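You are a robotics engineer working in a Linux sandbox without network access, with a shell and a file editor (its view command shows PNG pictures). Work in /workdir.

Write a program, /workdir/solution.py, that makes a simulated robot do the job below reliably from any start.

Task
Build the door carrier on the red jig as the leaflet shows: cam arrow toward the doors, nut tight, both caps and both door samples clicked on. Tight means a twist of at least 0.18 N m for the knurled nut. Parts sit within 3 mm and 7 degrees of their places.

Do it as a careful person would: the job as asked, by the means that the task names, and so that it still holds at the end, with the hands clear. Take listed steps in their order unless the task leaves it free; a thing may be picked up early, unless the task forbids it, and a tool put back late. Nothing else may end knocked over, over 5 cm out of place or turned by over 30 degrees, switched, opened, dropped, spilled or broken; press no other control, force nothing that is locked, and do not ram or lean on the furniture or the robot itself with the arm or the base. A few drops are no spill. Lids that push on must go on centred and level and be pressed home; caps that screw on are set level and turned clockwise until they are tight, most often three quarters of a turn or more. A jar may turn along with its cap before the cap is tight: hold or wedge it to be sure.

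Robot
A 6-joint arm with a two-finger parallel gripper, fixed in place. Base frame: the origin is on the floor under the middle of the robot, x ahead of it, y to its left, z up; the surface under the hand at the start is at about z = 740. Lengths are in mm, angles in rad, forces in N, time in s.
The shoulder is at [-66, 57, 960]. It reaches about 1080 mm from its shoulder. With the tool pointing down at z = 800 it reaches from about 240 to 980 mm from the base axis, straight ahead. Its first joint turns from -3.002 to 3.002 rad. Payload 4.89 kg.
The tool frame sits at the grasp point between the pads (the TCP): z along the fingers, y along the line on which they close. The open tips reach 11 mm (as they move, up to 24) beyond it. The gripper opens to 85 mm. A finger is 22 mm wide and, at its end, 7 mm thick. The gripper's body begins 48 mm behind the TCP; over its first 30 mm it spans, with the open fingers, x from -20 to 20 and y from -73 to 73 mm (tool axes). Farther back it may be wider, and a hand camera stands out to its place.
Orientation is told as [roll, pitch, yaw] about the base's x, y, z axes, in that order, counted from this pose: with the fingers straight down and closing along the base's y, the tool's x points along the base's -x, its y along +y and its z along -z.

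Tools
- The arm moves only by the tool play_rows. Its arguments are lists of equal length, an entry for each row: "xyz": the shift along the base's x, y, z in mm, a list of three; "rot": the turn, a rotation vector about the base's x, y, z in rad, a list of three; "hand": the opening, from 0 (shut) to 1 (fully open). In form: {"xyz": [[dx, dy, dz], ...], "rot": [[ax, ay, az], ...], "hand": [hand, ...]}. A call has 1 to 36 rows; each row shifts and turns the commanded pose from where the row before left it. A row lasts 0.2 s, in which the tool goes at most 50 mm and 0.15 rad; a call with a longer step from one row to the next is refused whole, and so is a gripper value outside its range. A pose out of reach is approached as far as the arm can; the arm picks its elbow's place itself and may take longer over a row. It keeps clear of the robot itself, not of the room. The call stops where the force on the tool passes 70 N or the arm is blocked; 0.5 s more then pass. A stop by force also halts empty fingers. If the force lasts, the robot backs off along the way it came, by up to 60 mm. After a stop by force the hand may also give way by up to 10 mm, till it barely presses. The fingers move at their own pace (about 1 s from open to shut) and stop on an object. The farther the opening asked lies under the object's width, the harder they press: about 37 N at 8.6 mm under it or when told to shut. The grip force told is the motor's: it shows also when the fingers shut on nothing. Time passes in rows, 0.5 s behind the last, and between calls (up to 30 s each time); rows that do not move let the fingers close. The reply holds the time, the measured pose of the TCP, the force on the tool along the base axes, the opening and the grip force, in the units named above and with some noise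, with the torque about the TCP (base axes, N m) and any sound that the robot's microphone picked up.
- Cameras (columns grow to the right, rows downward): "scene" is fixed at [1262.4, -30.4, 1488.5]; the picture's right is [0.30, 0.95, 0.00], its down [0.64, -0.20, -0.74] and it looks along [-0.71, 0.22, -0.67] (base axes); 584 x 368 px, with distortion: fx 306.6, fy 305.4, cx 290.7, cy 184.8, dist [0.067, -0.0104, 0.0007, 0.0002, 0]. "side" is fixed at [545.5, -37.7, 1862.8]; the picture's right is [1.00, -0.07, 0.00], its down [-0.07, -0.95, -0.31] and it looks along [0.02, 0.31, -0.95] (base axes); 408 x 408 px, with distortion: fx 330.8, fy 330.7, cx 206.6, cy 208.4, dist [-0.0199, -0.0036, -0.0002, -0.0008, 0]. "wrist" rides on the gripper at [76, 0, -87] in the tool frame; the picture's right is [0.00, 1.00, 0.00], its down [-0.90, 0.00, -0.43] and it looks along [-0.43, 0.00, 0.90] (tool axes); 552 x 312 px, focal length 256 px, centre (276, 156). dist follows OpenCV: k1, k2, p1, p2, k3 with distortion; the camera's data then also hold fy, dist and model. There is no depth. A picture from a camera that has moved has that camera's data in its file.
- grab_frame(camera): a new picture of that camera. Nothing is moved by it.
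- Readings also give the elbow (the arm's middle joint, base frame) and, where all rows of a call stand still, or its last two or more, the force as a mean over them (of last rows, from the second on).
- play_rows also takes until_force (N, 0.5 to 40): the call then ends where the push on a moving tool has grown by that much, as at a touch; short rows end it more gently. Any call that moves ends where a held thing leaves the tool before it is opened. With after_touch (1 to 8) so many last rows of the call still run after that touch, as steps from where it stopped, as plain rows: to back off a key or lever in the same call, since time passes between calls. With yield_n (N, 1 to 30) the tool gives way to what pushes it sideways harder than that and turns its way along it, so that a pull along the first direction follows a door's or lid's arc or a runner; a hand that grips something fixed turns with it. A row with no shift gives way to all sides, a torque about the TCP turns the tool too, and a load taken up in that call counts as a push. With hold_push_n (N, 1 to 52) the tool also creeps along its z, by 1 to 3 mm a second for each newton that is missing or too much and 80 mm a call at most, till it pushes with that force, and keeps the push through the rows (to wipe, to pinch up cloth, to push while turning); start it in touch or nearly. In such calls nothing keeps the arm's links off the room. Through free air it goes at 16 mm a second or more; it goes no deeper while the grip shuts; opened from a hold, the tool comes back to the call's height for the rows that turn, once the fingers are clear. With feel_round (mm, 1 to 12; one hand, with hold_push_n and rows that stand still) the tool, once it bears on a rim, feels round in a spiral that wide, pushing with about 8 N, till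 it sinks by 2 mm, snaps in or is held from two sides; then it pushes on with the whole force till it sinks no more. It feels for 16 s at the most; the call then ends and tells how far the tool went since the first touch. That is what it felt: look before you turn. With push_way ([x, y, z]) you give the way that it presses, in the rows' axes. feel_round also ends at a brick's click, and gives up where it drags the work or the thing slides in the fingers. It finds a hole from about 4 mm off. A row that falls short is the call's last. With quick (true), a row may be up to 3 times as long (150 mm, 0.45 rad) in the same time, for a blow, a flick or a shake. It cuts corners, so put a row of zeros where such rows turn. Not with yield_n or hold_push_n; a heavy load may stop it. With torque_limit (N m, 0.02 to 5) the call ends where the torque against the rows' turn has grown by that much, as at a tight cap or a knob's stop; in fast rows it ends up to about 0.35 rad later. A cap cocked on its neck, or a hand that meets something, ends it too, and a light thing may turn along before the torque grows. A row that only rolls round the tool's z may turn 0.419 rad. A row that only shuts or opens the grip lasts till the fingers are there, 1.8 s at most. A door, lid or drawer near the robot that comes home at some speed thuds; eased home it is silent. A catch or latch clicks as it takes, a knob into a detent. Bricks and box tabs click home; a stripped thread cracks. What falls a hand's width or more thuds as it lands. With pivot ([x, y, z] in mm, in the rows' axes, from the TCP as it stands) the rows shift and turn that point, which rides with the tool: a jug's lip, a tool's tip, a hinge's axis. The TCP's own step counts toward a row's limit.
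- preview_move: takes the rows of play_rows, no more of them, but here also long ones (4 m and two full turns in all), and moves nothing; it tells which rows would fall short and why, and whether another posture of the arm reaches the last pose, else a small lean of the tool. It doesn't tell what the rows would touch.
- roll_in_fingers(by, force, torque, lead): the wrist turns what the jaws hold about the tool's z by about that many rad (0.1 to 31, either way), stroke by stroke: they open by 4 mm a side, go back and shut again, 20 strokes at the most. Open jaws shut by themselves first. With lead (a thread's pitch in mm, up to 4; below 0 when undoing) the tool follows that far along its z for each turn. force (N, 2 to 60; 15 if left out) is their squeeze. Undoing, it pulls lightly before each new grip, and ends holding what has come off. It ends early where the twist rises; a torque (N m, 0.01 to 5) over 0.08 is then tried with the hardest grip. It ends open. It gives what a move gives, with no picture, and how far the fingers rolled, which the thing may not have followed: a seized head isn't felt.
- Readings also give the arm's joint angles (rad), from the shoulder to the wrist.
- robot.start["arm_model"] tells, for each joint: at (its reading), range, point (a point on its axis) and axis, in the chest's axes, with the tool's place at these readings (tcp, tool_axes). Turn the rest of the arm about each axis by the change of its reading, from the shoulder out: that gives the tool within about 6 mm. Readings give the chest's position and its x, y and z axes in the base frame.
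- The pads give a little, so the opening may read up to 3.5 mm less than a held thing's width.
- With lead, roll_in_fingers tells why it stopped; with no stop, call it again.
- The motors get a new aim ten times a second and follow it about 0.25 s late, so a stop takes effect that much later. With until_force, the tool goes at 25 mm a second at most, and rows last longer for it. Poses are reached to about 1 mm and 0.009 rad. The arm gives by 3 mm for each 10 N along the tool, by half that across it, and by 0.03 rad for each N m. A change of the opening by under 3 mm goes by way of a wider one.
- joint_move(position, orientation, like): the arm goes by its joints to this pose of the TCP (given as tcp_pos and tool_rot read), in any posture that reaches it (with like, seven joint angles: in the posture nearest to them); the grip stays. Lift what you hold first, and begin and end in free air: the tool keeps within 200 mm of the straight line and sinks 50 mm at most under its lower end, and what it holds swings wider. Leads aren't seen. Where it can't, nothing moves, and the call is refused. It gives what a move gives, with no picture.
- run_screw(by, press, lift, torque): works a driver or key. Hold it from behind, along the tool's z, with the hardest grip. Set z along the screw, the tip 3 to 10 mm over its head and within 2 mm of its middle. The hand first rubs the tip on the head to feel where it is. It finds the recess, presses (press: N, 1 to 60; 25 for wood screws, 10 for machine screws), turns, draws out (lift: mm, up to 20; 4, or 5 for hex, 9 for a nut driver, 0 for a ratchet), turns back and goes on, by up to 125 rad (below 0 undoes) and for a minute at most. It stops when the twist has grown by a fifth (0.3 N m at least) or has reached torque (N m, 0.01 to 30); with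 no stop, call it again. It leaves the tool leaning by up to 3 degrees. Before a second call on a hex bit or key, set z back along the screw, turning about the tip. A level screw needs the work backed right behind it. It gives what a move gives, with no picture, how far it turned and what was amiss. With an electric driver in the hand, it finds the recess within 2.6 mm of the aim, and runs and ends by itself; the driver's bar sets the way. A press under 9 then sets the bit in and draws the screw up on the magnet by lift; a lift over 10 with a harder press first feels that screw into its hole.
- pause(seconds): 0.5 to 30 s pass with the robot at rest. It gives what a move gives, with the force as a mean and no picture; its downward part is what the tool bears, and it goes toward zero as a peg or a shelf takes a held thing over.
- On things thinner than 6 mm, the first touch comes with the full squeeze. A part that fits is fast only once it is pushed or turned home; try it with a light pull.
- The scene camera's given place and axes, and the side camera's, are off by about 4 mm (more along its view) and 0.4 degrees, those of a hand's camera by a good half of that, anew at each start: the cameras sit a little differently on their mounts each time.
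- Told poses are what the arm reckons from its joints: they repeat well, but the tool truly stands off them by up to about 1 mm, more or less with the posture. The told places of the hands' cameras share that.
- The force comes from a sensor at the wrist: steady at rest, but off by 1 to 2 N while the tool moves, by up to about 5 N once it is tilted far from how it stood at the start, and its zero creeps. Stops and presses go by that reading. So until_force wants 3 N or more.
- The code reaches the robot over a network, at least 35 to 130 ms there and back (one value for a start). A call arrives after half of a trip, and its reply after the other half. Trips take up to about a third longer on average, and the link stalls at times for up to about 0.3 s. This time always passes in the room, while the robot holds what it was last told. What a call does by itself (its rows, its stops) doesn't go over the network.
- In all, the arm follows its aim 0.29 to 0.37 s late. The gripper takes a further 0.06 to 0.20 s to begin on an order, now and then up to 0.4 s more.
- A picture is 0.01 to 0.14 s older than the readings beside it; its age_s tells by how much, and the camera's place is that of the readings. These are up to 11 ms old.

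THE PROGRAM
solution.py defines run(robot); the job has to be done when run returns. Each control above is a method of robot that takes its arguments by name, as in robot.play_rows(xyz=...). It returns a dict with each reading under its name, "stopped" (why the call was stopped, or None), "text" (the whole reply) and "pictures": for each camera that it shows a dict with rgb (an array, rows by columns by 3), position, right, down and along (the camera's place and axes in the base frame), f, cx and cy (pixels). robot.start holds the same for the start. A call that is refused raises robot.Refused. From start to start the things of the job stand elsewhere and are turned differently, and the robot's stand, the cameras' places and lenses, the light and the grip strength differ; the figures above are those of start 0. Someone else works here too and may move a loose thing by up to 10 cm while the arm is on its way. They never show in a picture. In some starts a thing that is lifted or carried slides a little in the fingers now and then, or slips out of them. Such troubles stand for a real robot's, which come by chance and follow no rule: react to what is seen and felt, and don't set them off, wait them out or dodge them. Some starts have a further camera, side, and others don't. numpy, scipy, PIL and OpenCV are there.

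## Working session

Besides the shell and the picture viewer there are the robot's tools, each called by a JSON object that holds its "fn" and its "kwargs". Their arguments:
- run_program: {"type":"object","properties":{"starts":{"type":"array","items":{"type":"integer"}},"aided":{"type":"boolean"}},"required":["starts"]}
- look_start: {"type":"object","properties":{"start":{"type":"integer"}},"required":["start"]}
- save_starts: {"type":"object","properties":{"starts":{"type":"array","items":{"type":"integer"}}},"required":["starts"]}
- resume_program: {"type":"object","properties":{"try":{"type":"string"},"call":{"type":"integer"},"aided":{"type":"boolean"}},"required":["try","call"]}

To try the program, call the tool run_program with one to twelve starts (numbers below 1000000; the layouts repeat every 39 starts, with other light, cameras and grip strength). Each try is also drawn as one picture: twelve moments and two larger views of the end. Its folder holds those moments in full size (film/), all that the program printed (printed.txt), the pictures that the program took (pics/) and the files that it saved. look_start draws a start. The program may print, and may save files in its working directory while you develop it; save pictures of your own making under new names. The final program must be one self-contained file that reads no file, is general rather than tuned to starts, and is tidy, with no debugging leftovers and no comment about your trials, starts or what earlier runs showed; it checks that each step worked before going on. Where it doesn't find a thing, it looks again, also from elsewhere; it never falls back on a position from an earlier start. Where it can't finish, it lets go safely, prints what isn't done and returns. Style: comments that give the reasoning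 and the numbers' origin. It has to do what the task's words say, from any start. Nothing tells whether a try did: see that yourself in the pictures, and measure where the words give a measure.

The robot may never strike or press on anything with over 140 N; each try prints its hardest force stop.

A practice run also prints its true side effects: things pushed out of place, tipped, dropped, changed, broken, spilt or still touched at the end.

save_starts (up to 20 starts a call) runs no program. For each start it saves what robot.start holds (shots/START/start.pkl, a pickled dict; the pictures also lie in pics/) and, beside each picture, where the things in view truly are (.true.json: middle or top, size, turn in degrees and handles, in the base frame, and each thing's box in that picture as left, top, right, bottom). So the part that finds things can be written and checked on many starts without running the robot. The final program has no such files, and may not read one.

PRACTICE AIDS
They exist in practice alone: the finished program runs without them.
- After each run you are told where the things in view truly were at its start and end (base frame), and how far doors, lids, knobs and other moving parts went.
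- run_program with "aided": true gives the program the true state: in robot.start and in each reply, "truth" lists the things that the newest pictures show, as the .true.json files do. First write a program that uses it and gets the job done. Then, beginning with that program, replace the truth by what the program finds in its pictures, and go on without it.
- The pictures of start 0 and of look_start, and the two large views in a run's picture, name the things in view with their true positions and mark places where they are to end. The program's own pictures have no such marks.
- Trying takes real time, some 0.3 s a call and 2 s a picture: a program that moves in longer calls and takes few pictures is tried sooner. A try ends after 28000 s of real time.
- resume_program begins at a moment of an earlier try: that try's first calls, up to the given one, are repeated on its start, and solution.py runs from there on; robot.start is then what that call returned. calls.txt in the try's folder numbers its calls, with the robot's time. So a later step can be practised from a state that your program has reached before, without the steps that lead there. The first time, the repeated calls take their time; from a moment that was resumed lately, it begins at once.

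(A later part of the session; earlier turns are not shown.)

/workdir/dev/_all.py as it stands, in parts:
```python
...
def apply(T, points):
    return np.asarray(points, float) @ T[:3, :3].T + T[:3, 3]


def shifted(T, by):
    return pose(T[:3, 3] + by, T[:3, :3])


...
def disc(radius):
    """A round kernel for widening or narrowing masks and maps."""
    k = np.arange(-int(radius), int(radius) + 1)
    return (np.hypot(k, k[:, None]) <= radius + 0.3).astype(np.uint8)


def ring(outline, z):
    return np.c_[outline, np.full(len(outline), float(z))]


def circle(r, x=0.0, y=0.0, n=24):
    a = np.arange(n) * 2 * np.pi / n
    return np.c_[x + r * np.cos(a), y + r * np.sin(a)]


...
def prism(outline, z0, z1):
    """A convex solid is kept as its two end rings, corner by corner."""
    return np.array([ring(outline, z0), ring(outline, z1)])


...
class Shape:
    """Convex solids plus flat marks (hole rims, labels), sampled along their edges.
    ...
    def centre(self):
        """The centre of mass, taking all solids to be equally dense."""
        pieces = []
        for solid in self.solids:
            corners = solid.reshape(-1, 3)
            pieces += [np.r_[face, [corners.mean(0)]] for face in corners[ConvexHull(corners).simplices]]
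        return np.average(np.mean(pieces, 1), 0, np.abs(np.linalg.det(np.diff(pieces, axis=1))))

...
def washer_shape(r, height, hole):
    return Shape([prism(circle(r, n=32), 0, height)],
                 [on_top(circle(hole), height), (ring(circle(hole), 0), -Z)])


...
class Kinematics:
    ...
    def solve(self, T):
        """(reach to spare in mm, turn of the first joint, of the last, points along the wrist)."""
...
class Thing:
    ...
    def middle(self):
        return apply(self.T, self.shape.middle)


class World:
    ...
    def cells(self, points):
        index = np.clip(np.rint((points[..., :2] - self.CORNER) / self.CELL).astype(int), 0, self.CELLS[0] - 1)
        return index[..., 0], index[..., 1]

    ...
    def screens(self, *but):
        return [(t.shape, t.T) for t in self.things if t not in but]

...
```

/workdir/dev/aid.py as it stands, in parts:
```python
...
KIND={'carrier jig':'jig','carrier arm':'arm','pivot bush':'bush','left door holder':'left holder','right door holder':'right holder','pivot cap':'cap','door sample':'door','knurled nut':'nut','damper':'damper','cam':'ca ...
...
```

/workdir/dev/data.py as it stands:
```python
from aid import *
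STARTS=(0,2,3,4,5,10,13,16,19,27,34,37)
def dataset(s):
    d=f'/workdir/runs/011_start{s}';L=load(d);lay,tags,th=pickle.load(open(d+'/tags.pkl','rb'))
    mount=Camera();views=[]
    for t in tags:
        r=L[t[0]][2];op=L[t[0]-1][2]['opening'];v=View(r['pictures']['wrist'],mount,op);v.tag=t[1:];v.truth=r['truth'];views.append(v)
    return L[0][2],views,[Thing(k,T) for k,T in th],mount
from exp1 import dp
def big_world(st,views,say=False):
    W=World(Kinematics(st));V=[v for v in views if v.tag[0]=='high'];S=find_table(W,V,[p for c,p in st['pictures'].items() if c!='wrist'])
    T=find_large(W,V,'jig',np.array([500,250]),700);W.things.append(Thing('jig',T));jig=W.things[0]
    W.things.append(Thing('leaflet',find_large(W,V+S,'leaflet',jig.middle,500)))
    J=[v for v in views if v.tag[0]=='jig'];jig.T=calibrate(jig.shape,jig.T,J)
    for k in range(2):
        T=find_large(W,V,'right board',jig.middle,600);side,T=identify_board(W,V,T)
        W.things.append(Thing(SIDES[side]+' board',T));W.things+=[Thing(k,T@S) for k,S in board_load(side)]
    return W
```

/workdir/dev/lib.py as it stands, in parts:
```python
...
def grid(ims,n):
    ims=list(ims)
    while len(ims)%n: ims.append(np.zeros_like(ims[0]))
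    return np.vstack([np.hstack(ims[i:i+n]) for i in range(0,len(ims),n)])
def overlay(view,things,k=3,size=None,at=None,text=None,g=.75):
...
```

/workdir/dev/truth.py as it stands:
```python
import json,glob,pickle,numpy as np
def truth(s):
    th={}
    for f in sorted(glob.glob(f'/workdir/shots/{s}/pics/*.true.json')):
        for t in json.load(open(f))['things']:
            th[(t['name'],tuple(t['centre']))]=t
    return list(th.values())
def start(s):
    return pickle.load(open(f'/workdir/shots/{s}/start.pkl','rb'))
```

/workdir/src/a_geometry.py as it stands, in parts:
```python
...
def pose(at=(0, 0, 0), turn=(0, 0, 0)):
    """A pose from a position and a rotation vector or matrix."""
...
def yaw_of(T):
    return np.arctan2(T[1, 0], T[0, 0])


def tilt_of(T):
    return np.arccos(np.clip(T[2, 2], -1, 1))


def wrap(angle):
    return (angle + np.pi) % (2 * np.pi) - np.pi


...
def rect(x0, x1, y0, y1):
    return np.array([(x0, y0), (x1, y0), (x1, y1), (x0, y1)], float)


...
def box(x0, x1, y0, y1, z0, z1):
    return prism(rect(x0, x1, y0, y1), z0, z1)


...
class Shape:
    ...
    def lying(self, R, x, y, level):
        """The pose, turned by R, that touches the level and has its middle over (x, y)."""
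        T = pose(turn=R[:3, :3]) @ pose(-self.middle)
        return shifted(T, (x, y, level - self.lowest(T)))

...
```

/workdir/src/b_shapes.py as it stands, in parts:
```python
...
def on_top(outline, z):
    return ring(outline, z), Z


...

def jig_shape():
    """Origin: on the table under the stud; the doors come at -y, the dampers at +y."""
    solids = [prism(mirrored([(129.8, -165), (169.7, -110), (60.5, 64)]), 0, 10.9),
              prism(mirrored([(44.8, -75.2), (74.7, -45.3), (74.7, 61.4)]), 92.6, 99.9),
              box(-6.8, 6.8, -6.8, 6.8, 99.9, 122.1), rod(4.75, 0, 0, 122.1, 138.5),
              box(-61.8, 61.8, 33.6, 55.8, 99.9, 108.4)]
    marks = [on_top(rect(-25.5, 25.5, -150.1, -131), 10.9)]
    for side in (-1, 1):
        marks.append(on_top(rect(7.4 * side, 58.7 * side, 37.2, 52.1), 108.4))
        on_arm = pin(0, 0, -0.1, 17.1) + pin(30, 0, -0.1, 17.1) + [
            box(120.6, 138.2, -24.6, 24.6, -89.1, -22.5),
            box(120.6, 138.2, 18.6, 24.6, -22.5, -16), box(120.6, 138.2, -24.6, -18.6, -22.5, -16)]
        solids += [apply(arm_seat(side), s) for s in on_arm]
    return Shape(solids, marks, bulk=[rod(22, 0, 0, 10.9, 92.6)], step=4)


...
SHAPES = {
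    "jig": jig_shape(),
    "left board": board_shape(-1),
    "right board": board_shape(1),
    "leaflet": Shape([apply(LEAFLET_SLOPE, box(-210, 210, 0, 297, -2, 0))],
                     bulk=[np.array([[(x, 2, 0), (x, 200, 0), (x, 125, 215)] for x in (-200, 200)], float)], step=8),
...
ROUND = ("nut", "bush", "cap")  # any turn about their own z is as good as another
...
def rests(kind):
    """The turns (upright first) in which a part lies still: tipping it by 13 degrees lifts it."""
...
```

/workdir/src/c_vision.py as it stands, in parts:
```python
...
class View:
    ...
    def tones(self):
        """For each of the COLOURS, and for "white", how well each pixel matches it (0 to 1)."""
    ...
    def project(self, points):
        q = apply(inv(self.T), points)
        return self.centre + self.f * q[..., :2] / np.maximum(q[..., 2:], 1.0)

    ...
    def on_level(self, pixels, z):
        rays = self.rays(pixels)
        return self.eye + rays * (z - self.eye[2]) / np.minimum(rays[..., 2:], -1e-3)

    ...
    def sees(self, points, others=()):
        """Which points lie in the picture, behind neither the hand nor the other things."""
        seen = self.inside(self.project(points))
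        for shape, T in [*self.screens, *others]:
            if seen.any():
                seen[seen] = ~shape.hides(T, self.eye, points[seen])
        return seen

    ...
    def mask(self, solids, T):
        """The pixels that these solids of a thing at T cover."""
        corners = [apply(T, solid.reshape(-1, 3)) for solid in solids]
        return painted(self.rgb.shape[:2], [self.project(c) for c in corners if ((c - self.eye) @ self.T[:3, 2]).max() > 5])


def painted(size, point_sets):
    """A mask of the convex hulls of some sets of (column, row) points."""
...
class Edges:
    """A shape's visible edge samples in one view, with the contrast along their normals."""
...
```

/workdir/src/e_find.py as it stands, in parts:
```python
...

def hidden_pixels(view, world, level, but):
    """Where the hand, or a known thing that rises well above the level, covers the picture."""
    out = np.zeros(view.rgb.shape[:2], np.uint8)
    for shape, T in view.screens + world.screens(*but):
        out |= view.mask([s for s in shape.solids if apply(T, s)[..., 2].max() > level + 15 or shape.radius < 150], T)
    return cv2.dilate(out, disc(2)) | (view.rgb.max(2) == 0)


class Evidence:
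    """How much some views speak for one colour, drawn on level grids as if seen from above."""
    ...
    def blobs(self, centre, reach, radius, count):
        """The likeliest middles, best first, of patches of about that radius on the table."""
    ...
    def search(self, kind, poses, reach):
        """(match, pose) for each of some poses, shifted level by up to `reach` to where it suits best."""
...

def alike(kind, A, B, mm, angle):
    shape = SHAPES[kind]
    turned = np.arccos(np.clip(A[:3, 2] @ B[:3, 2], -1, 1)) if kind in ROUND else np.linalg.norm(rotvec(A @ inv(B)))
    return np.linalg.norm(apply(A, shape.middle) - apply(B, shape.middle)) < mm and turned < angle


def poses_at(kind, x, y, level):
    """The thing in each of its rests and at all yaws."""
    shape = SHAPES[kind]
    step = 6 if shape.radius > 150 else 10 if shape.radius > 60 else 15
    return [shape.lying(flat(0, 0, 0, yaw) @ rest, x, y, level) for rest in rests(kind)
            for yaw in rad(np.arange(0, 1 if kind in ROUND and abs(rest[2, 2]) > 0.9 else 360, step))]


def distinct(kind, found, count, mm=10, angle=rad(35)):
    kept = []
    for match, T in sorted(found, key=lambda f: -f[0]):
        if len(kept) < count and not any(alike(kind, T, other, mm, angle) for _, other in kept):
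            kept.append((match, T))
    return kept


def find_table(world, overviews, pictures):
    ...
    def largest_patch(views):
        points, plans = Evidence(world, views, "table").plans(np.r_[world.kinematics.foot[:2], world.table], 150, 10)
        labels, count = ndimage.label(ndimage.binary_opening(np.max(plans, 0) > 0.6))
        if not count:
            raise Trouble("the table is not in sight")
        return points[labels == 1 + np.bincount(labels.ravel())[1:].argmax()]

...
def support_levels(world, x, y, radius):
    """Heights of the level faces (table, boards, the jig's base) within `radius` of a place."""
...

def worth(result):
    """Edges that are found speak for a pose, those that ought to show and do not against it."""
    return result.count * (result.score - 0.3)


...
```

```bash
cd /workdir && cat >> src/e_find.py <<'E'


def spot(world, views, kind, centre, reach, but=()):
    """Likely places, best first, of loose parts of a kind that the world does not know yet."""
    shape = SHAPES[kind]
    evidence = Evidence(world, views, COLOUR_OF[kind], but)
    size = np.sort(np.ptp(shape.corners, axis=0))
    found = []
    for x, y, _ in evidence.blobs(np.r_[centre[:2], world.table + 12], reach, np.sqrt(size[1] * size[2]) / 2, 6):
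        for level in support_levels(world, x, y, 15):
            found += evidence.search(kind, poses_at(kind, x, y, level, coarse=True), 8 + size[2] / 4)[:1]
    return distinct(kind, found, 6, size[1], 2 * np.pi)
E
python - <<'E'
p='/workdir/src/e_find.py';s=open(p).read()
s=s.replace('def poses_at(kind, x, y, level):','def poses_at(kind, x, y, level, coarse=False):').replace('else 360, step))]','else 360, step * (1 + coarse)))]')
open(p,'w').write(s)
E
cat > /tmp/a.py <<'E'
import sys; sys.path.insert(0,'/workdir/dev')
from data import *
for s in STARTS:
    if s==4: continue
    st,views,things,cam=dataset(s)
    W=big_world(st,views);out=[];t0=time.time();V=[v for v in views if v.tag[0] in('high','board')]
    for kind,n in (('damper',2),('bush',2),('cam',1),('nut',1),('cap',2)):
        f=spot(W,V,kind,W.things[0].middle,700);out.append(kind)
        for m,T in f[:n+1]:
            d=min(np.linalg.norm(apply(T,SHAPES[kind].middle)-u.middle) for u in things if u.kind==kind);out.append('%.2f'%m+('/%.0f'%d if d<15 else 'x'))
        W.things+=[Thing(kind,T) for m,T in f[:n] if m>.3]
    print(s,*out,round(time.time()-t0,1))
E
python /tmp/a.py
```

```text
0 damper 0.58/11 0.44x bush 0.35/11 0.32/2 0.17x cam 0.57/13 0.48x nut 0.48/1 0.45x cap 0.62/3 0.59x 0.45x 3.6
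2 damper 0.79x 0.41/1 bush 0.50/3 0.39/8 cam 0.58/2 0.51x nut 0.45x 0.44x cap 0.65/3 0.62/3 0.54x 3.8
3 damper 0.64/1 0.57/3 bush 0.66/2 0.59/2 cam 0.58x 0.49x nut 0.45x 0.44x cap 0.49/1 0.47x 0.46x 2.5
5 damper 0.79/13 0.78/2 bush 0.65/0 0.26/10 cam 0.72/1 0.48x nut 0.74/1 0.46x cap 0.51x 0.50x 0.50x 2.7
10 damper 0.52/12 0.43/2 bush 0.49/2 0.40/4 0.21x cam 0.51/2 0.36x nut 0.52/2 0.38x cap 0.55/5 0.49/5 0.48x 3.2
13 damper 0.46/2 0.38/12 bush 0.61/2 0.40/7 0.17x cam 0.71/2 0.38x nut 0.57/13 0.45x cap 0.61/4 0.53x 0.47x 2.8
16 damper 0.53/2 0.48/15 bush 0.66/1 0.46/12 0.19x cam 0.59/2 0.53x nut 0.65/1 0.48x cap 0.66/3 0.47x 0.47x 2.6
19 damper 0.74/1 0.63/13 bush 0.30/1 0.25/10 cam 0.51/2 0.50x nut 0.48/1 0.44x cap 0.49x 0.46x 0.45x 3.2
27 damper 0.43/1 0.38/4 bush 0.84/3 0.49/7 0.16x cam 0.48x 0.46x nut 0.64/10 0.57x cap 0.61/4 0.49x 0.48x 2.8
34 damper 0.37/11 0.33x bush 0.71/3 0.40/3 cam 0.50/8 0.47x nut 0.50/5 0.45x cap 0.55/4 0.44x 0.44x 2.2
37 damper 0.52/3 0.29/12 bush 0.66/1 0.39/3 cam 0.67/1 0.47x nut 0.73/1 0.45x cap 0.58/1 0.49x 0.49x 2.9
```

```bash
cd /workdir && python - <<'E'
p='/workdir/src/e_find.py';s=open(p).read()
old=s[s.index('def hidden_pixels'):s.index('def alike')]
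new='''def open_pixels(view, world, but):
    """Where a new thing could show: over the table, and behind neither the hand nor a known thing."""
    covered = np.zeros(view.rgb.shape[:2], np.uint8)
    for shape, T in view.screens + world.screens(*but):
        covered |= view.mask([s for s in shape.solids if shape.radius < 150 or s[..., 2].max() > 15], T)
    return (cv2.dilate(covered, disc(2)) == 0) & (view.rgb.max(2) > 0)


class Evidence:
    """Where some views show one colour, drawn on level grids as if seen from above."""

    def __init__(self, world, views, colour, but=()):
        self.world, self.views, self.maps = world, views, []
        for view in views:
            known = open_pixels(view, world, but)
            if colour in ("grey", "wood"):  # beyond the table's edge, the room has these colours
                rows, columns = np.indices(known.shape)
                known &= world.top[world.cells(view.on_level(np.dstack([columns, rows]), world.table))] > 8
            self.maps.append(np.dstack([view.tones[colour] * known, known]).astype(np.float32))

    def plans(self, centre, cells, cell):
        """Grid points (rows along y), and for each view the grids "shows the colour" and "shows at all"."""
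        steps = np.arange(-cells, cells + 1) * cell
        points = centre + np.stack([*np.meshgrid(steps, steps), np.zeros((len(steps),) * 2)], -1)
        return points, np.array([cv2.split(cv2.remap(m, v.project(points).astype(np.float32), None, cv2.INTER_LINEAR))
                                 for v, m in zip(self.views, self.maps)])

    def blobs(self, centre, reach, radius, count):
        """The likeliest middles, best first, of patches of about that radius on the table."""
        cell = np.clip(radius / 5, 3, 8)
        points, plans = self.plans(centre, int(reach / cell), cell)
        coloured, known = plans.sum(0)
        plan = coloured / (known + 0.3) * (self.world.top[self.world.cells(points)] > -10)
        patch = (cv2.GaussianBlur(plan, (0, 0), 0.6 * radius / cell)
                 - 0.8 * cv2.GaussianBlur(plan, (0, 0), 1.5 * radius / cell))
        peaks = (patch >= ndimage.maximum_filter(patch, int(1.4 * radius / cell) | 1)) & (patch > 0.04)
        return points[peaks][np.argsort(-patch[peaks])[:count]]

    @staticmethod
    def stencil(kind, T, eye, centre, cells, cell):
        """A thing's coloured outline on a grid as seen from the eye, and a rim round it, each summing to 1."""
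        def outline(solids):
            rays = [apply(T, s.reshape(-1, 3)) - eye for s in solids]
            on_grid = [eye + r * (centre[2] - eye[2]) / np.minimum(r[:, 2:], -1) for r in rays]
            return painted((2 * cells + 1,) * 2, [(p - centre)[:, :2] / cell + cells for p in on_grid])
        solids = SHAPES[kind].solids
        inner = outline(solids) > outline(solids[1:2] if kind == "jig" else [])  # the jig's plate is grey
        rim = cv2.dilate(inner.astype(np.uint8), disc(4)) > inner
        return [(m / max(m.sum(), 1)).astype(np.float32) for m in (inner, rim)]

    def match(self, kind, T):
        """Near 1 where the views show just this outline in this colour, 0 where they show none of it."""
        return self.search(kind, [T], 0)[0][0]

    def search(self, kind, poses, reach):
        """(match, pose), best first, for some poses, each shifted level by up to `reach` to suit best."""
        shape = SHAPES[kind]
        cell = np.clip(shape.radius / 22, 0.8, 6)
        own, free = int(1.5 * shape.radius / cell) + 5, int(reach / cell)
        centre = np.mean([apply(T, shape.middle) for T in poses], axis=0)
        shown = [(v, p) for v, p in zip(self.views, self.plans(centre, own + free, cell)[1]) if p[1].mean() > 0.1]
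        found = []
        for T in poses if shown else ():
            votes, voters = 0, 0.3
            for view, (coloured, known) in shown:
                inner, rim = self.stencil(kind, T, view.eye, centre, own, cell)
                votes += cv2.matchTemplate(coloured, inner - 0.7 * rim, cv2.TM_CCORR)
                voters += cv2.matchTemplate(known, inner, cv2.TM_CCORR)
            _, best, _, (x, y) = cv2.minMaxLoc(votes / voters)
            found.append((best, shifted(T, np.array([x - free, y - free, 0]) * cell)))
        return sorted(found, key=lambda f: -f[0]) or [(0.0, poses[0])]


'''
s=s.replace(old,new)
s=s.replace("np.max(plans, 0) > 0.6","plans[:, 0].max(0) > 0.6")
old=s[s.index('def worth'):]
new='''def candidates(world, evidence, kind, x, y, reach, coarse=False):
    """(match, pose) of a part in each way of lying near a place, on a face that is there to bear it."""
    shape, found = SHAPES[kind], []
    for level in support_levels(world, x, y, shape.radius + reach):
        found += [(match, T) for match, T in evidence.search(kind, poses_at(kind, x, y, level, coarse), reach)
                  if level in support_levels(world, *apply(T, shape.middle)[:2], shape.radius / 2)]
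    return found


def worth(result):
    """Edges that are found speak for a pose, those that ought to show and do not against it."""
    return result.count * (result.score - 0.3)


def locate(world, views, kind, x, y, reach, but=(), tries=10):
    """The best fit of a loose part near a place, in whatever way it lies; .match is set on it."""
    shape, others = SHAPES[kind], world.screens(*but)
    evidence = Evidence(world, views, COLOUR_OF[kind], but)
    found = distinct(kind, candidates(world, evidence, kind, x, y, reach), tries, 6)
    fits = []
    for match, T in found:
        if match < 0.6 * found[0][0]:
            break
        level = fit(shape, T, views, [1.5, 1.5, 0, 0, 0, 0.1], others)
        tipped = fit(shape, level.T, views, [1.5, 1.5, 2.5, 0.17, 0.17, 0.08], others)
        for result, doubt in ((level, 1.0), (tipped, 0.88)):  # a free fit always finds a little more
            result.match = evidence.match(kind, result.T)
            fits.append((doubt * max(worth(result), 1) * result.match, len(fits), result))
    return max(fits)[2] if fits else None


def spot(world, views, kind, centre, reach, but=()):
    """(match, pose), best first, of loose parts of a kind that the world does not know yet."""
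    evidence = Evidence(world, views, COLOUR_OF[kind], but)
    size = np.sort(np.ptp(SHAPES[kind].corners, axis=0))
    found = []
    for x, y, _ in evidence.blobs(np.r_[centre[:2], world.table + 12], reach, np.sqrt(size[1] * size[2]) / 2, 6):
        found += candidates(world, evidence, kind, x, y, 8 + size[2] / 4, coarse=True)
    return distinct(kind, found, 6, size[1], 2 * np.pi)
'''
s=s.replace(old,new)
open(p,'w').write(s)
E
python /tmp/a.py
```

```text
0 damper 0.55/4 0.48x 0.40x bush 0.49/11 0.46/11 0.16x cam 0.59/13 0.47x nut 0.67/1 0.51x cap 0.57/3 0.55x 0.52x 9.6
2 damper 0.75x 0.60x 0.57/2 bush 0.51/9 0.50/3 cam 0.62/3 0.53x nut 0.52/5 0.44x cap 0.61/3 0.57/3 0.52x 7.8
3 damper 0.62/13 0.54/3 0.49x bush 0.66/2 0.60/2 cam 0.62/2 0.44x nut 0.48x 0.42/2 cap 0.62/1 0.58x 0.55/4 7.0
5 damper 0.75/1 0.73/13 0.43x bush 0.59/0 0.25/10 cam 0.68/1 0.36x nut 0.67/1 0.39x cap 0.51/6 0.50/3 0.49x 6.7
10 damper 0.56/12 0.55x 0.43x bush 0.45/2 0.44/2 0.23x cam 0.64/1 0.39x nut 0.58/2 0.44x cap 0.56/4 0.51/5 0.48x 7.8
13 damper 0.72/14 0.60/14 0.52x bush 0.58/3 0.55/2 cam 0.73/2 0.45x nut 0.66/3 0.49x cap 0.58x 0.56/4 0.52x 6.5
16 damper 0.62/12 0.49/15 0.34x bush 0.60/1 0.53/12 0.21x cam 0.71/1 0.41x nut 0.64/1 0.48x cap 0.61/4 0.53x 0.49x 4.4
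19 damper 0.73/2 0.62/2 0.53x bush 0.59/12 0.27/10 cam 0.60/2 0.34x nut 0.54/1 0.41x cap 0.51x 0.51x 0.48/3 10.7
27 damper 0.66/5 0.52/1 0.50x bush 0.78/3 0.57/7 cam 0.59x 0.43x nut 0.59/10 0.47x cap 0.57/4 0.53x 0.50x 6.5
34 damper 0.64/5 0.59x 0.57/2 bush 0.68/3 0.40/3 cam 0.63/9 0.47x nut 0.63/11 0.47x cap 0.62/5 0.61/4 0.53x 6.6
37 damper 0.67x 0.61/13 0.38/4 bush 0.60/2 0.41/3 cam 0.64/1 0.42x nut 0.67/1 0.48x cap 0.67/3 0.56x 0.54x 9.1
```

```bash
cd /workdir && cat > /tmp/b.py <<'E'
import sys; sys.path.insert(0,'/workdir/dev')
from data import *
ims=[]
for s in (0,13,19,37):
    st,views,things,cam=dataset(s)
    W=big_world(st,views);V=[v for v in views if v.tag[0] in('high','board')]
    for kind,n in (('damper',2),('cam',1),('nut',1),('cap',2)):
        f=spot(W,V,kind,W.things[0].middle,700);k=0
        for m,T in f[:n+1]:
            d=min(np.linalg.norm((apply(T,SHAPES[kind].middle)-u.middle)[:2]) for u in things if u.kind==kind)
            if (d>15 or kind=='damper') and k<2 and kind in('damper','cap'):
                k+=1
                vs=[v for v in V if v.sees(apply(T,SHAPES[kind].middle)[None])[0]][:2]
                for v in (vs*2)[:2] if vs else (): ims.append(overlay(v,[(SHAPES[kind],T)],3,(180,150),text='%d %s %.2f %.0f'%(s,kind[:3],m,d)))
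        W.things+=[Thing(kind,T) for m,T in f[:n] if m>.3]
cv2.imwrite('/workdir/v/a.png',grid(ims,8))
E
python /tmp/b.py
```

```text
(no output)
```

View /workdir/v/a.png

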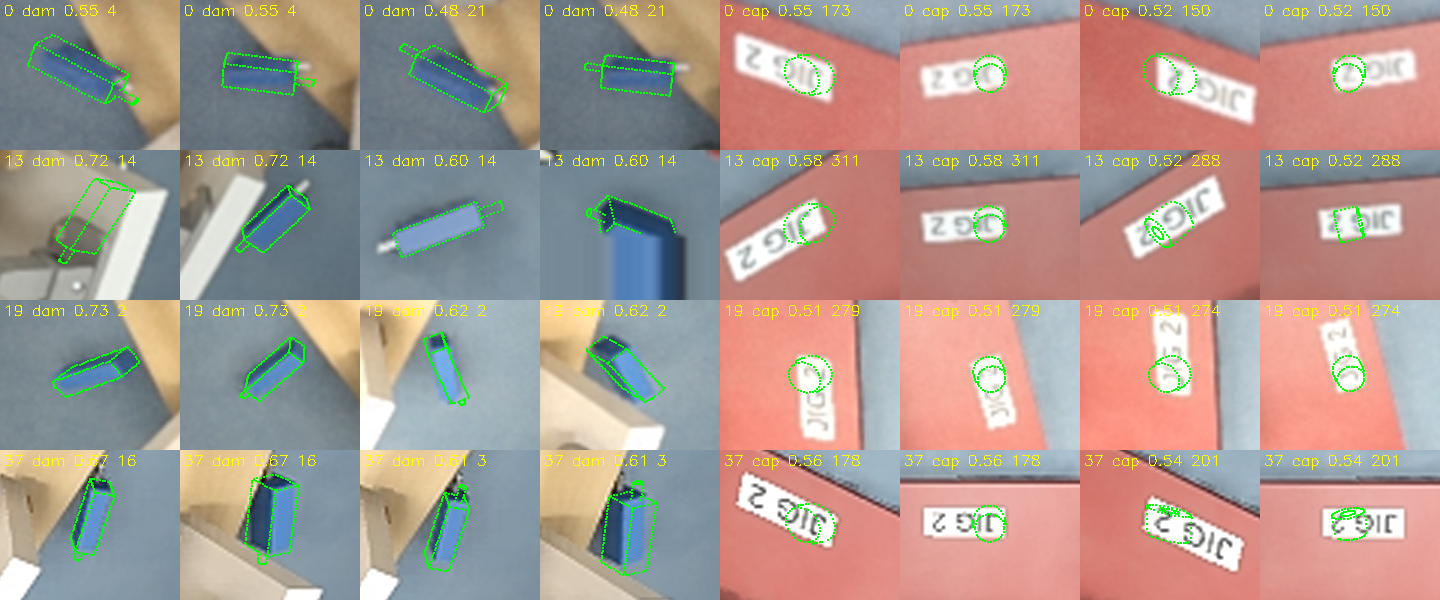

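```bash
cd /workdir && python - <<'E'
p='/workdir/src/e_find.py';s=open(p).read()
s=s.replace('''        covered |= view.mask([s for s in shape.solids if shape.radius < 150 or s[..., 2].max() > 15], T)
''','''        raised = [s for s in shape.solids if shape.radius < 150 or s[..., 2].max() > 15]  # slabs bear things
        covered |= view.mask(raised + [JIG_LABEL] * (shape is SHAPES["jig"]), T)
''')
s=s.replace('''outline(solids[1:2] if kind == "jig" else [])  # the jig's plate is grey''','''outline(solids[1:2] if kind in ("jig", "damper") else [])  # plate and rod are grey''')
s=s.replace('''        cell = np.clip(shape.radius / 22, 0.8, 6)
        own, free = int(1.5 * shape.radius / cell) + 5, int(reach / cell)
        centre = np.mean([apply(T, shape.middle) for T in poses], axis=0)
''','''        centre = np.mean([apply(T, shape.middle) for T in poses], axis=0)
        pixel = min(np.linalg.norm(v.eye - centre) / v.f for v in self.views)
        cell = np.clip(max(shape.radius / 22, 1.2 * pixel), 0.8, 6)
        own, free = int(1.5 * shape.radius / cell) + 5, int(reach / cell)
''')
s=s.replace('''    """The thing in each of its rests and at all yaws."""''','''    """The thing in each of its rests and at all yaws. From afar, a small part's rests all look alike."""''')
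s=s.replace("for rest in rests(kind)\n","for rest in rests(kind)[:1 if coarse and shape.radius < 40 else None]\n")
s=s.replace("np.linalg.norm(apply(A, shape.middle) - apply(B, shape.middle)) < mm","np.linalg.norm(apply(A, shape.centre) - apply(B, shape.centre)) < mm")
s=s.replace("return distinct(kind, found, 6, size[1], 2 * np.pi)","return distinct(kind, found, 6, 0.8 * size[1:].mean(), 2 * np.pi)")
open(p,'w').write(s)
p='/workdir/src/b_shapes.py';s=open(p).read()
s=s.replace('''def jig_shape():''','''JIG_LABEL = box(-25.5, 25.5, -150.1, -131, 10.8, 10.9)


def jig_shape():''').replace("marks = [on_top(rect(-25.5, 25.5, -150.1, -131), 10.9)]","marks = [(JIG_LABEL[1], Z)]")
open(p,'w').write(s)
p='/workdir/src/a_geometry.py';s=open(p).read()
s=s.replace('''has its middle over (x, y)."""
        T = pose(turn=R[:3, :3]) @ pose(-self.middle)''','''has its centre over (x, y)."""
        T = pose(turn=R[:3, :3]) @ pose(-self.centre)''')
open(p,'w').write(s)
E
sed -i 's/centre = np.mean(\[apply(T, shape.middle) for T in poses\], axis=0)/centre = np.mean([apply(T, shape.middle) for T in poses], axis=0)/' src/e_find.py; python /tmp/a.py
cat > dev/closetest.py <<'E'
import sys; sys.path.insert(0,'/workdir/dev')
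from data import *
import truth as tr
ims=[];rng=np.random.default_rng(0)
for s in map(int,sys.argv[1:]):
    st,views,things,cam=dataset(s);W=big_world(st,views);small=[t for t in things if t.shape.radius<40];W.things+=small;t0=time.time();out=[]
    for i in sorted({v.tag[1] for v in views if v.tag[0]=='close'}):
        V=[v for v in views if v.tag==('close',i)];t=things[i]
        tt=min([x for x in V[-1].truth+tr.truth(s%39) if KIND.get(x['name'])==t.kind],key=lambda x:np.linalg.norm(x['centre']-t.middle))
        x,y=t.middle[:2]+rng.uniform(-5,5,2);f=locate(W,V,t.kind,x,y,14,[t])
        d=apply(f.T,t.shape.middle)-tt['centre'];tilt=np.degrees(tilt_of(f.T));dy=np.degrees(wrap(yaw_of(f.T)-yaw_of(t.T))) if t.kind not in ROUND else 0
        txt='%s %.2f %.2f d%.0f t%.0f/%d y%.0f'%(t.kind[:3],f.score,f.match,np.linalg.norm(d),tilt,tt['tilt'],dy);out.append(txt)
        if abs(tilt-tt['tilt'])>4 and not (t.kind in('bush','nut') and abs(180-tilt-tt['tilt'])<4) or abs(dy)>5 or np.linalg.norm(d)>4.5 or tt['tilt']>3:
            ims+=[overlay(v,[(t.shape,f.T)],3 if t.shape.radius<25 else 1.7,(200,170),text=(str(s)+' '+txt)[:17] if k==0 else txt[14:],g=.6) for k,v in enumerate((V*2)[:2])]
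    print(s,' | '.join(out),round(time.time()-t0))
cv2.imwrite('/workdir/v/c%s.png'%sys.argv[1],grid(ims,8))
E
python dev/closetest.py 0 2 3 5 10 13 > /tmp/o1 & python dev/closetest.py 16 19 27 34 37 > /tmp/o2; wait; cat /tmp/o1 /tmp/o2
```

```text
0 damper 0.58/2 0.43x bush 0.42/4 0.42/2 0.09x cam 0.59/13 0.38x nut 0.72/1 0.22x cap 0.46/2 0.38/5 0.36x 2.0
2 damper 0.75x 0.59/3 bush 0.48/9 0.46/9 cam 0.62/3 0.32x nut 0.48/9 0.38x cap 0.57/4 0.49x 0.49/1 1.6
3 damper 0.66/1 0.56/12 bush 0.65/1 0.57/2 cam 0.62/1 0.30x nut 0.40/5 0.36x cap 0.61/1 0.47x 0.45/4 2.0
5 damper 0.77x 0.74/3 bush 0.56/1 0.21/2 cam 0.67/2 0.29x nut 0.67/1 0.33x cap 0.43x 0.41/9 0.36/4 1.6
10 damper 0.60/14 0.47x bush 0.42/1 0.41/2 0.16x cam 0.64/3 0.39x nut 0.60/3 0.49x cap 0.53x 0.48/2 0.47/4 1.8
13 damper 0.72/3 0.61x bush 0.53/2 0.50/8 cam 0.73/1 0.32x nut 0.66/3 0.29x cap 0.44/3 0.41/7 0.40x 1.6
16 damper 0.66/13 0.51x bush 0.57/2 0.50/1 0.10x cam 0.72/1 0.42x nut 0.63/1 0.44x cap 0.54x 0.52/1 0.51x 1.2
19 damper 0.72/13 0.63/14 bush 0.53/1 0.24/4 cam 0.60/2 0.31x nut 0.52/1 0.30x cap 0.41/7 0.39x 0.36/7 1.7
27 damper 0.71x 0.56/1 bush 0.80/3 0.55/7 cam 0.57/4 0.27x nut 0.58/1 0.27x cap 0.53/2 0.38/3 0.37x 1.5
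34 damper 0.64/5 0.61/3 bush 0.71/3 0.38/11 cam 0.62/10 0.41x nut 0.63/4 0.45x cap 0.58/5 0.53/5 0.53x 1.6
37 damper 0.68/3 0.40/5 bush 0.56/3 0.26/9 cam 0.65/0 0.30x nut 0.68/1 0.30x cap 0.59/2 0.40/3 0.24x 1.8
0 dam 0.66 0.57 d1 t1/0 y0 | bus 0.71 0.70 d1 t180/0 y0 | dam 0.59 0.74 d1 t17/21 y-1 | bus 0.66 0.68 d1 t4/0 y0 | cam 0.42 0.66 d7 t173/21 y-32 | cap 0.67 0.46 d0 t0/0 y0 | cap 0.72 0.60 d1 t0/0 y0 | nut 0.58 0.51 d1 t180/0 y0 23
2 bus 0.46 0.53 d4 t162/37 y0 | dam 0.60 0.34 d1 t0/0 y0 | bus 0.38 0.42 d1 t100/41 y0 | cam 0.67 0.70 d1 t0/0 y1 | cap 0.76 0.71 d2 t2/0 y0 | cap 0.68 0.65 d1 t0/0 y0 | nut 0.32 0.41 d10 t164/26 y0 18
3 dam 0.61 0.57 d1 t3/0 y1 | bus 0.73 0.80 d1 t180/0 y0 | dam 0.55 0.71 d0 t3/0 y0 | bus 0.71 0.67 d1 t180/0 y0 | cam 0.76 0.71 d2 t1/0 y-1 | cap 0.80 0.60 d2 t0/0 y0 | cap 0.71 0.63 d1 t180/180 y0 | nut 0.38 0.54 d9 t6/33 y0 23
5 dam 0.49 0.74 d2 t2/0 y-1 | bus 0.73 0.67 d1 t177/0 y0 | dam 0.56 0.54 d1 t4/0 y-2 | bus 0.46 0.36 d2 t178/0 y0 | cam 0.79 0.73 d1 t1/0 y0 | cap 0.72 0.65 d1 t0/0 y0 | cap 0.71 0.45 d1 t0/0 y0 | nut 0.71 0.65 d1 t177/0 y0 21
10 dam 0.56 0.51 d3 t176/0 y1 | bus 0.80 0.70 d4 t179/0 y0 | dam 0.59 0.75 d3 t2/0 y1 | bus 0.66 0.71 d4 t178/0 y0 | cam 0.57 0.65 d3 t0/0 y0 | cap 0.72 0.59 d3 t178/180 y0 | cap 0.65 0.66 d3 t3/0 y0 | nut 0.66 0.66 d4 t180/0 y0 20
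13 dam 0.58 0.78 d1 t93/90 y1 | bus 0.74 0.68 d1 t180/0 y0 | dam 0.49 0.75 d2 t0/0 y-1 | bus 0.41 0.65 d6 t21/37 y0 | cam 0.84 0.72 d2 t1/0 y-0 | cap 0.77 0.56 d1 t0/0 y0 | cap 0.72 0.51 d1 t0/0 y0 | nut 0.64 0.60 d1 t180/0 y0 12
16 dam 0.68 0.78 d2 t4/0 y-0 | bus 0.80 0.70 d1 t176/0 y0 | dam 0.56 0.65 d0 t3/0 y0 | bus 0.79 0.45 d1 t178/0 y0 | cam 0.83 0.62 d2 t0/0 y-1 | cap 0.78 0.63 d1 t0/0 y0 | cap 0.82 0.49 d1 t0/0 y0 | nut 0.66 0.59 d1 t180/0 y0 21
19 dam 0.54 0.73 d1 t180/0 y-0 | bus 0.71 0.64 d0 t180/0 y0 | dam 0.63 0.76 d1 t3/0 y-1 | bus 0.67 0.76 d0 t180/0 y0 | cam 0.80 0.68 d1 t0/0 y0 | cap 0.82 0.57 d2 t8/0 y0 | cap 0.56 0.57 d3 t75/45 y0 | nut 0.59 0.62 d1 t1/0 y0 20
27 dam 0.52 0.76 d1 t1/0 y-2 | bus 0.71 0.79 d0 t180/0 y0 | dam 0.63 0.78 d1 t87/90 y-1 | bus 0.47 0.58 d7 t180/35 y0 | cam 0.78 0.72 d1 t1/0 y-1 | cap 0.69 0.54 d1 t87/90 y0 | cap 0.81 0.66 d1 t0/0 y0 | nut 0.65 0.60 d1 t180/0 y0 22
34 dam 0.56 0.76 d3 t2/0 y0 | bus 0.52 0.67 d5 t163/51 y0 | dam 0.60 0.77 d2 t3/0 y1 | bus 0.67 0.78 d2 t180/0 y0 | cam 0.59 0.73 d3 t10/11 y-2 | cap 0.80 0.65 d2 t2/0 y0 | cap 0.82 0.67 d2 t1/0 y0 | nut 0.66 0.68 d2 t179/0 y0 20
37 dam 0.58 0.76 d1 t2/0 y0 | bus 0.80 0.68 d1 t180/0 y0 | dam 0.63 0.77 d1 t2/0 y0 | bus 0.76 0.63 d1 t90/90 y0 | cam 0.76 0.70 d3 t1/0 y-1 | cap 0.75 0.69 d0 t90/90 y0 | cap 0.71 0.67 d1 t0/0 y0 | nut 0.65 0.65 d1 t180/0 y0 21
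```

```bash
cd /workdir && python -c "
import cv2,numpy as np
cv2.imwrite('v/a.png',np.vstack([cv2.imread('v/c0.png'),cv2.imread('v/c16.png')]))"; cat dev/dims.py
```

```text
"""fit dimensions of parametric shapes, poses and the mount to many views"""
from lib import *
def bundle(build,P,free,groups,mount,fitmount=False,iters=8,psig=(3,3,1,0.003,0.003,.05),viewsig=0.4,widths=None):
    """groups: list of [T,views]"""
    P=dict(P)
    for it in range(iters):
        w=max(1.0,3*.75**it) if widths is None else widths[it]
        sh=build(P);dP=[]
        for k in free:
            for eps in (1e-3,-1e-3):
                s2=build({**P,k:P[k]+eps})
                if len(s2.points)==len(sh.points): break
            dP.append((s2.points-sh.points)/eps if len(s2.points)==len(sh.points) else 0*sh.points)
        nv=sum(len(g[1]) for g in groups);n=len(free)+6+6*len(groups)+3*nv
        A=[];b=[];W=[];iv=0
        for gi,(T,views) in enumerate(groups):
            for v in views:
                e=Edges(v,sh,T,(),w*2+2);iv+=1
                if not e.count: continue
                off,wt=e.match(w);J=np.zeros((e.count,n))
                for j,d in enumerate(dP): J[:,j]=((d[e.index]@T[:3,:3].T)*e.gain).sum(1)
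                o=len(free);J[:,o:o+6]=-e.jacobian(v.eye,v.T[:3,:3])
                J[:,o+6+6*gi:o+12+6*gi]=e.jacobian(T[:3,3],np.eye(3))
                o2=o+6+6*len(groups)+3*(iv-1);J[:,o2:o2+3]=e.gain
                A.append(J);b.append(off);W.append(wt)
        A=np.concatenate(A);b=np.concatenate(b);W=np.concatenate(W)
        sig=np.r_[[1.5]*len(free),np.array([2,2,2,.005,.005,.005])*(1 if fitmount else 1e-4),list(psig)*len(groups),[viewsig]*(3*nv)]+1e-7
        As=A*sig;x=np.linalg.solve((As.T*W)@As+np.eye(n),As.T@(W*b))*sig
        for j,k in enumerate(free): P[k]+=x[j]
        o=len(free);mount[:]=mount@pose(x[o:o+3],x[o+3:o+6])
        for gi,g in enumerate(groups): g[0]=nudged(g[0],x[o+6+6*gi:o+12+6*gi],g[0][:3,3],np.eye(3))
        # per-view offsets are folded into the told poses
        iv=0
        for T,views in groups:
            for v in views:
                o2=o+6+6*len(groups)+3*iv;iv+=1
                if it==iters-3: v.told=shifted(v.told,-x[o2:o2+3]);v.off=-x[o2:o2+3]
        if it==iters-3: viewsig=0.05
    print('rms',np.sqrt((W*b*b).sum()/W.sum()),'score',W.mean());print({k:round(float(P[k]),2) for k in free})
    print('mount',mount[:3,3],np.degrees(rotvec(mount)))
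    for g in groups: print('pose',g[0][:3,3],np.degrees(rotvec(g[0])))
    return P
```

View /workdir/v/a.png

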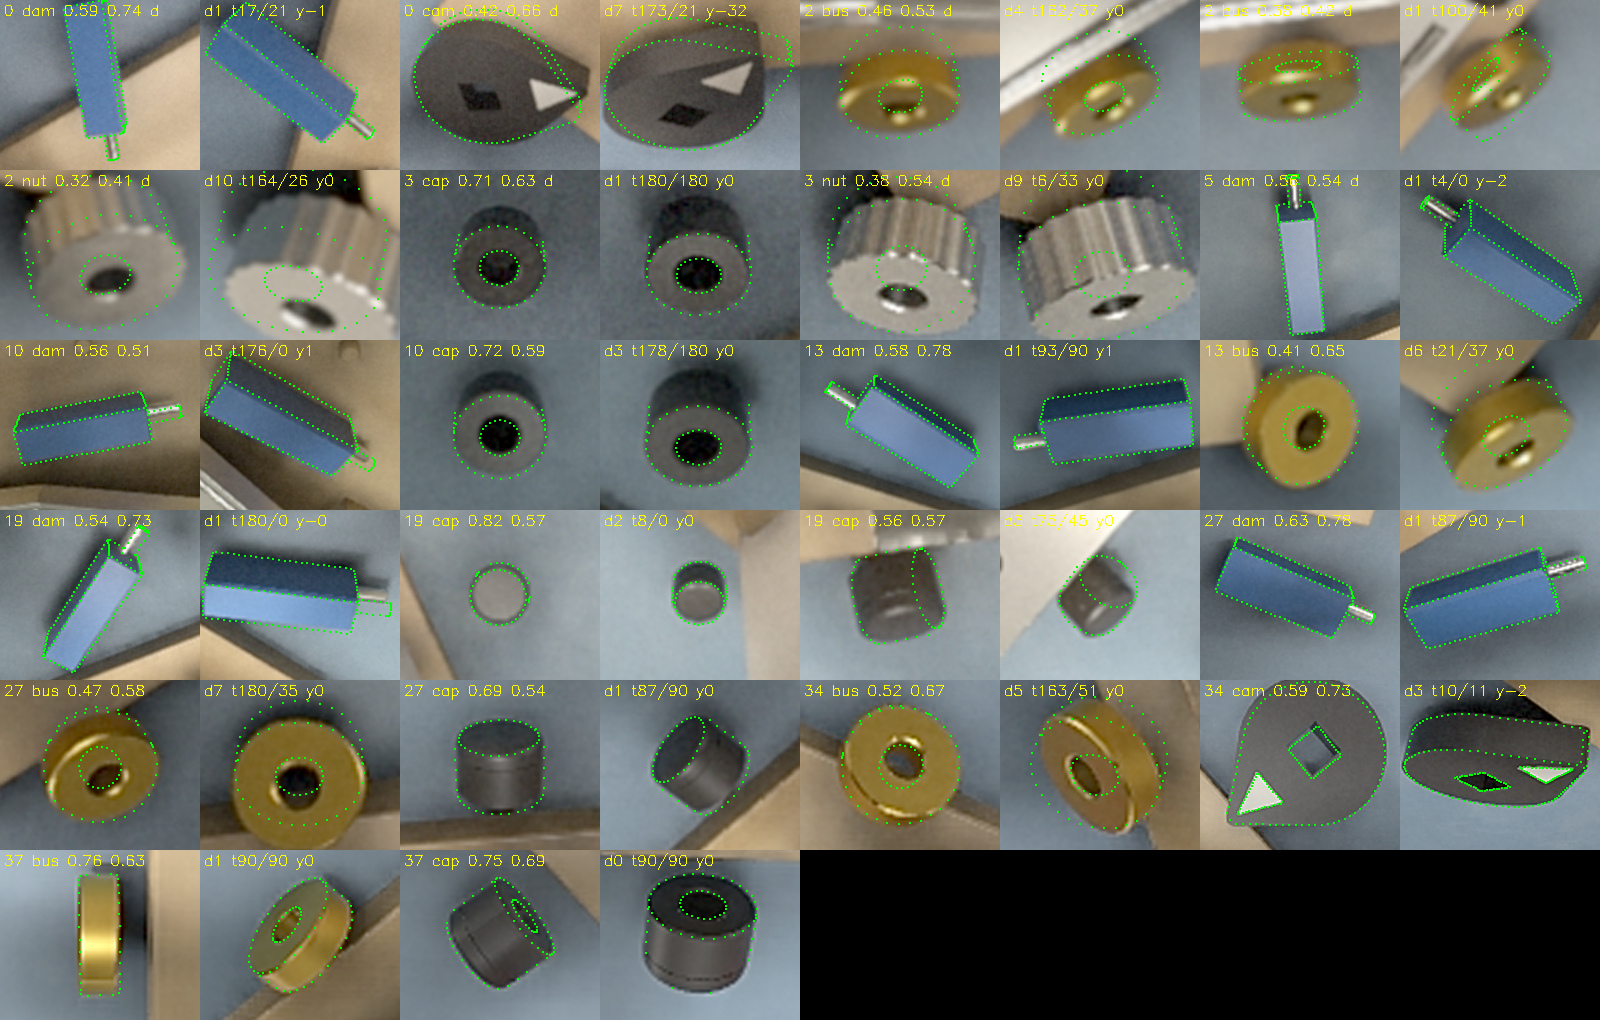

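```bash
cd /workdir && cat > dev/dims2.py <<'E'
from data import *
import truth as tr
def damper(P): return Shape([box(-P['l'],P['l'],-P['w'],P['w'],0,P['h']),np.array([np.c_[np.full(16,x),circle(P['r'],0,P['z'],16)] for x in (P['l'],P['e'])])],step=2)
def washer(P): return washer_shape(P['r'],P['h'],P['o'])
def cap(P): return Shape([prism(circle(P['r'],n=32),0,P['h']-1),np.array([ring(circle(P['r'],n=32),P['h']-1),ring(circle(P['t'],n=32),P['h'])])],[(ring(circle(P['o']),0),-Z)])
def cam(P):
    a=rad(np.linspace(53.5,306.5,27));o=np.r_[P['r']*np.c_[np.cos(a),np.sin(a)],[(P['n'],-P['w']),(P['n'],P['w'])]]
    return Shape([prism(o,0,P['h'])],[on_top(rect(-P['q'],P['q'],-P['q'],P['q']),P['h']),on_top([(P['a'],-P['b']),(P['c'],0),(P['a'],P['b'])],P['h'])])
M={'damper':(damper,dict(l=25,w=7,h=19,r=2.3,z=7,e=38)),'bush':(washer,dict(r=13,h=8,o=4.8)),'nut':(washer,dict(r=16.8,h=15,o=5.7)),'cap':(cap,dict(r=10,h=14,t=9,o=4.3)),'cam':(cam,dict(r=27.5,n=40.6,w=1.7,h=12,q=7.2,a=21.7,b=7.3,c=37))}
G={k:[] for k in M}
for s in STARTS:
    if s in(4,5): continue
    st,views,things,c=dataset(s);W=big_world(st,views)
    for i in sorted({v.tag[1] for v in views if v.tag[0]=='close'}):
        V=[v for v in views if v.tag==('close',i)];t=things[i]
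        tt=min([x for x in V[-1].truth+tr.truth(s%39) if KIND.get(x['name'])==t.kind],key=lambda x:np.linalg.norm(x['centre']-t.middle))
        if tt['tilt']>1: continue
        T=t.T.copy();T[2,3]=740 if T[2,3]<746 else 752
        f=fit(t.shape,T,V,[2,2,0,0,0,.03],W.screens());G[t.kind].append([f.T,V,W.screens()])
for k,(build,P) in M.items():
    P=dict(P);free=list(P)
    for it in range(5):
        sh=build(P);dP=[]
        for n in free:
            for eps in (1e-3,-1e-3):
                s2=build({**P,n:P[n]+eps})
                if len(s2.points)==len(sh.points): break
            dP.append((s2.points-sh.points)/eps if len(s2.points)==len(sh.points) else 0*sh.points)
        N=np.eye(len(free))*.3;b=np.zeros(len(free));sc=[]
        for g in G[k]:
            g[0]=fit(sh,g[0],g[1],[1,1,0,0,0,.02],g[2],search=False).T
            for v in g[1]:
                e=Edges(v,sh,g[0],g[2],5)
                if e.count<10: continue
                off,w=e.match(1.5);A=np.array([((d[e.index]@g[0][:3,:3].T)*e.gain).sum(1) for d in dP]).T;B=e.gain
                Q=np.linalg.inv((B.T*w)@B+np.eye(3)/.4**2);C=(A.T*w)@B
                N+=(A.T*w)@A-C@Q@C.T;b+=A.T@(w*off)-C@Q@(B.T@(w*off));sc.append(w.mean())
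        x=np.linalg.solve(N,b)
        for n,d in zip(free,x): P[n]+=d
    print(k,len(G[k]),{n:round(float(v),2) for n,v in P.items()},np.mean(sc).round(2))
E
cd dev && python dims2.py
```

```text
damper 16 {'l': 25.11, 'w': 6.82, 'h': 17.23, 'r': 1.68, 'z': 4.49, 'e': 37.88} 0.57
bush 14 {'r': 12.76, 'h': 7.47, 'o': 4.53} 0.74
nut 8 {'r': 16.42, 'h': 14.52, 'o': 5.41} 0.67
cap 15 {'r': 9.84, 'h': 13.66, 't': 9.08, 'o': 4.3} 0.74
cam 8 {'r': 28.06, 'n': 41.26, 'w': 1.62, 'h': 11.79, 'q': 7.31, 'a': 21.74, 'b': 7.52, 'c': 38.11} 0.74
```

```bash
cd /workdir && cat > /tmp/b.py <<'E'
import sys; sys.path.insert(0,'/workdir/dev')
from data import *
ims=[]
def damper(P): return Shape([box(-P['l'],P['l'],-P['w'],P['w'],0,P['h']),np.array([np.c_[np.full(16,x),circle(P['r'],0,P['z'],16)] for x in (P['l'],P['e'])])],step=2)
sh=damper(dict(l=25,w=7,h=18,r=2,z=5,e=38))
for s in (10,19,3,16):
    st,views,things,c=dataset(s);W=big_world(st,views)
    for i,t in enumerate(things):
        V=[v for v in views if v.tag==('close',i)]
        if t.kind!='damper': continue
        T=t.T.copy();T[2,3]=740 if T[2,3]<746 else 752
        f=fit(sh,T,V,[2,2,0,0,0,.03],W.screens())
        ims+=[overlay(v,[(sh,f.T)],5,(390,260),at=apply(f.T,(10,0,9)),text='%d %.2f'%(s,f.score),g=.6) for v in V]
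cv2.imwrite('/workdir/v/a.png',grid(ims,4))
E
python /tmp/b.py
```

```text
(no output)
```

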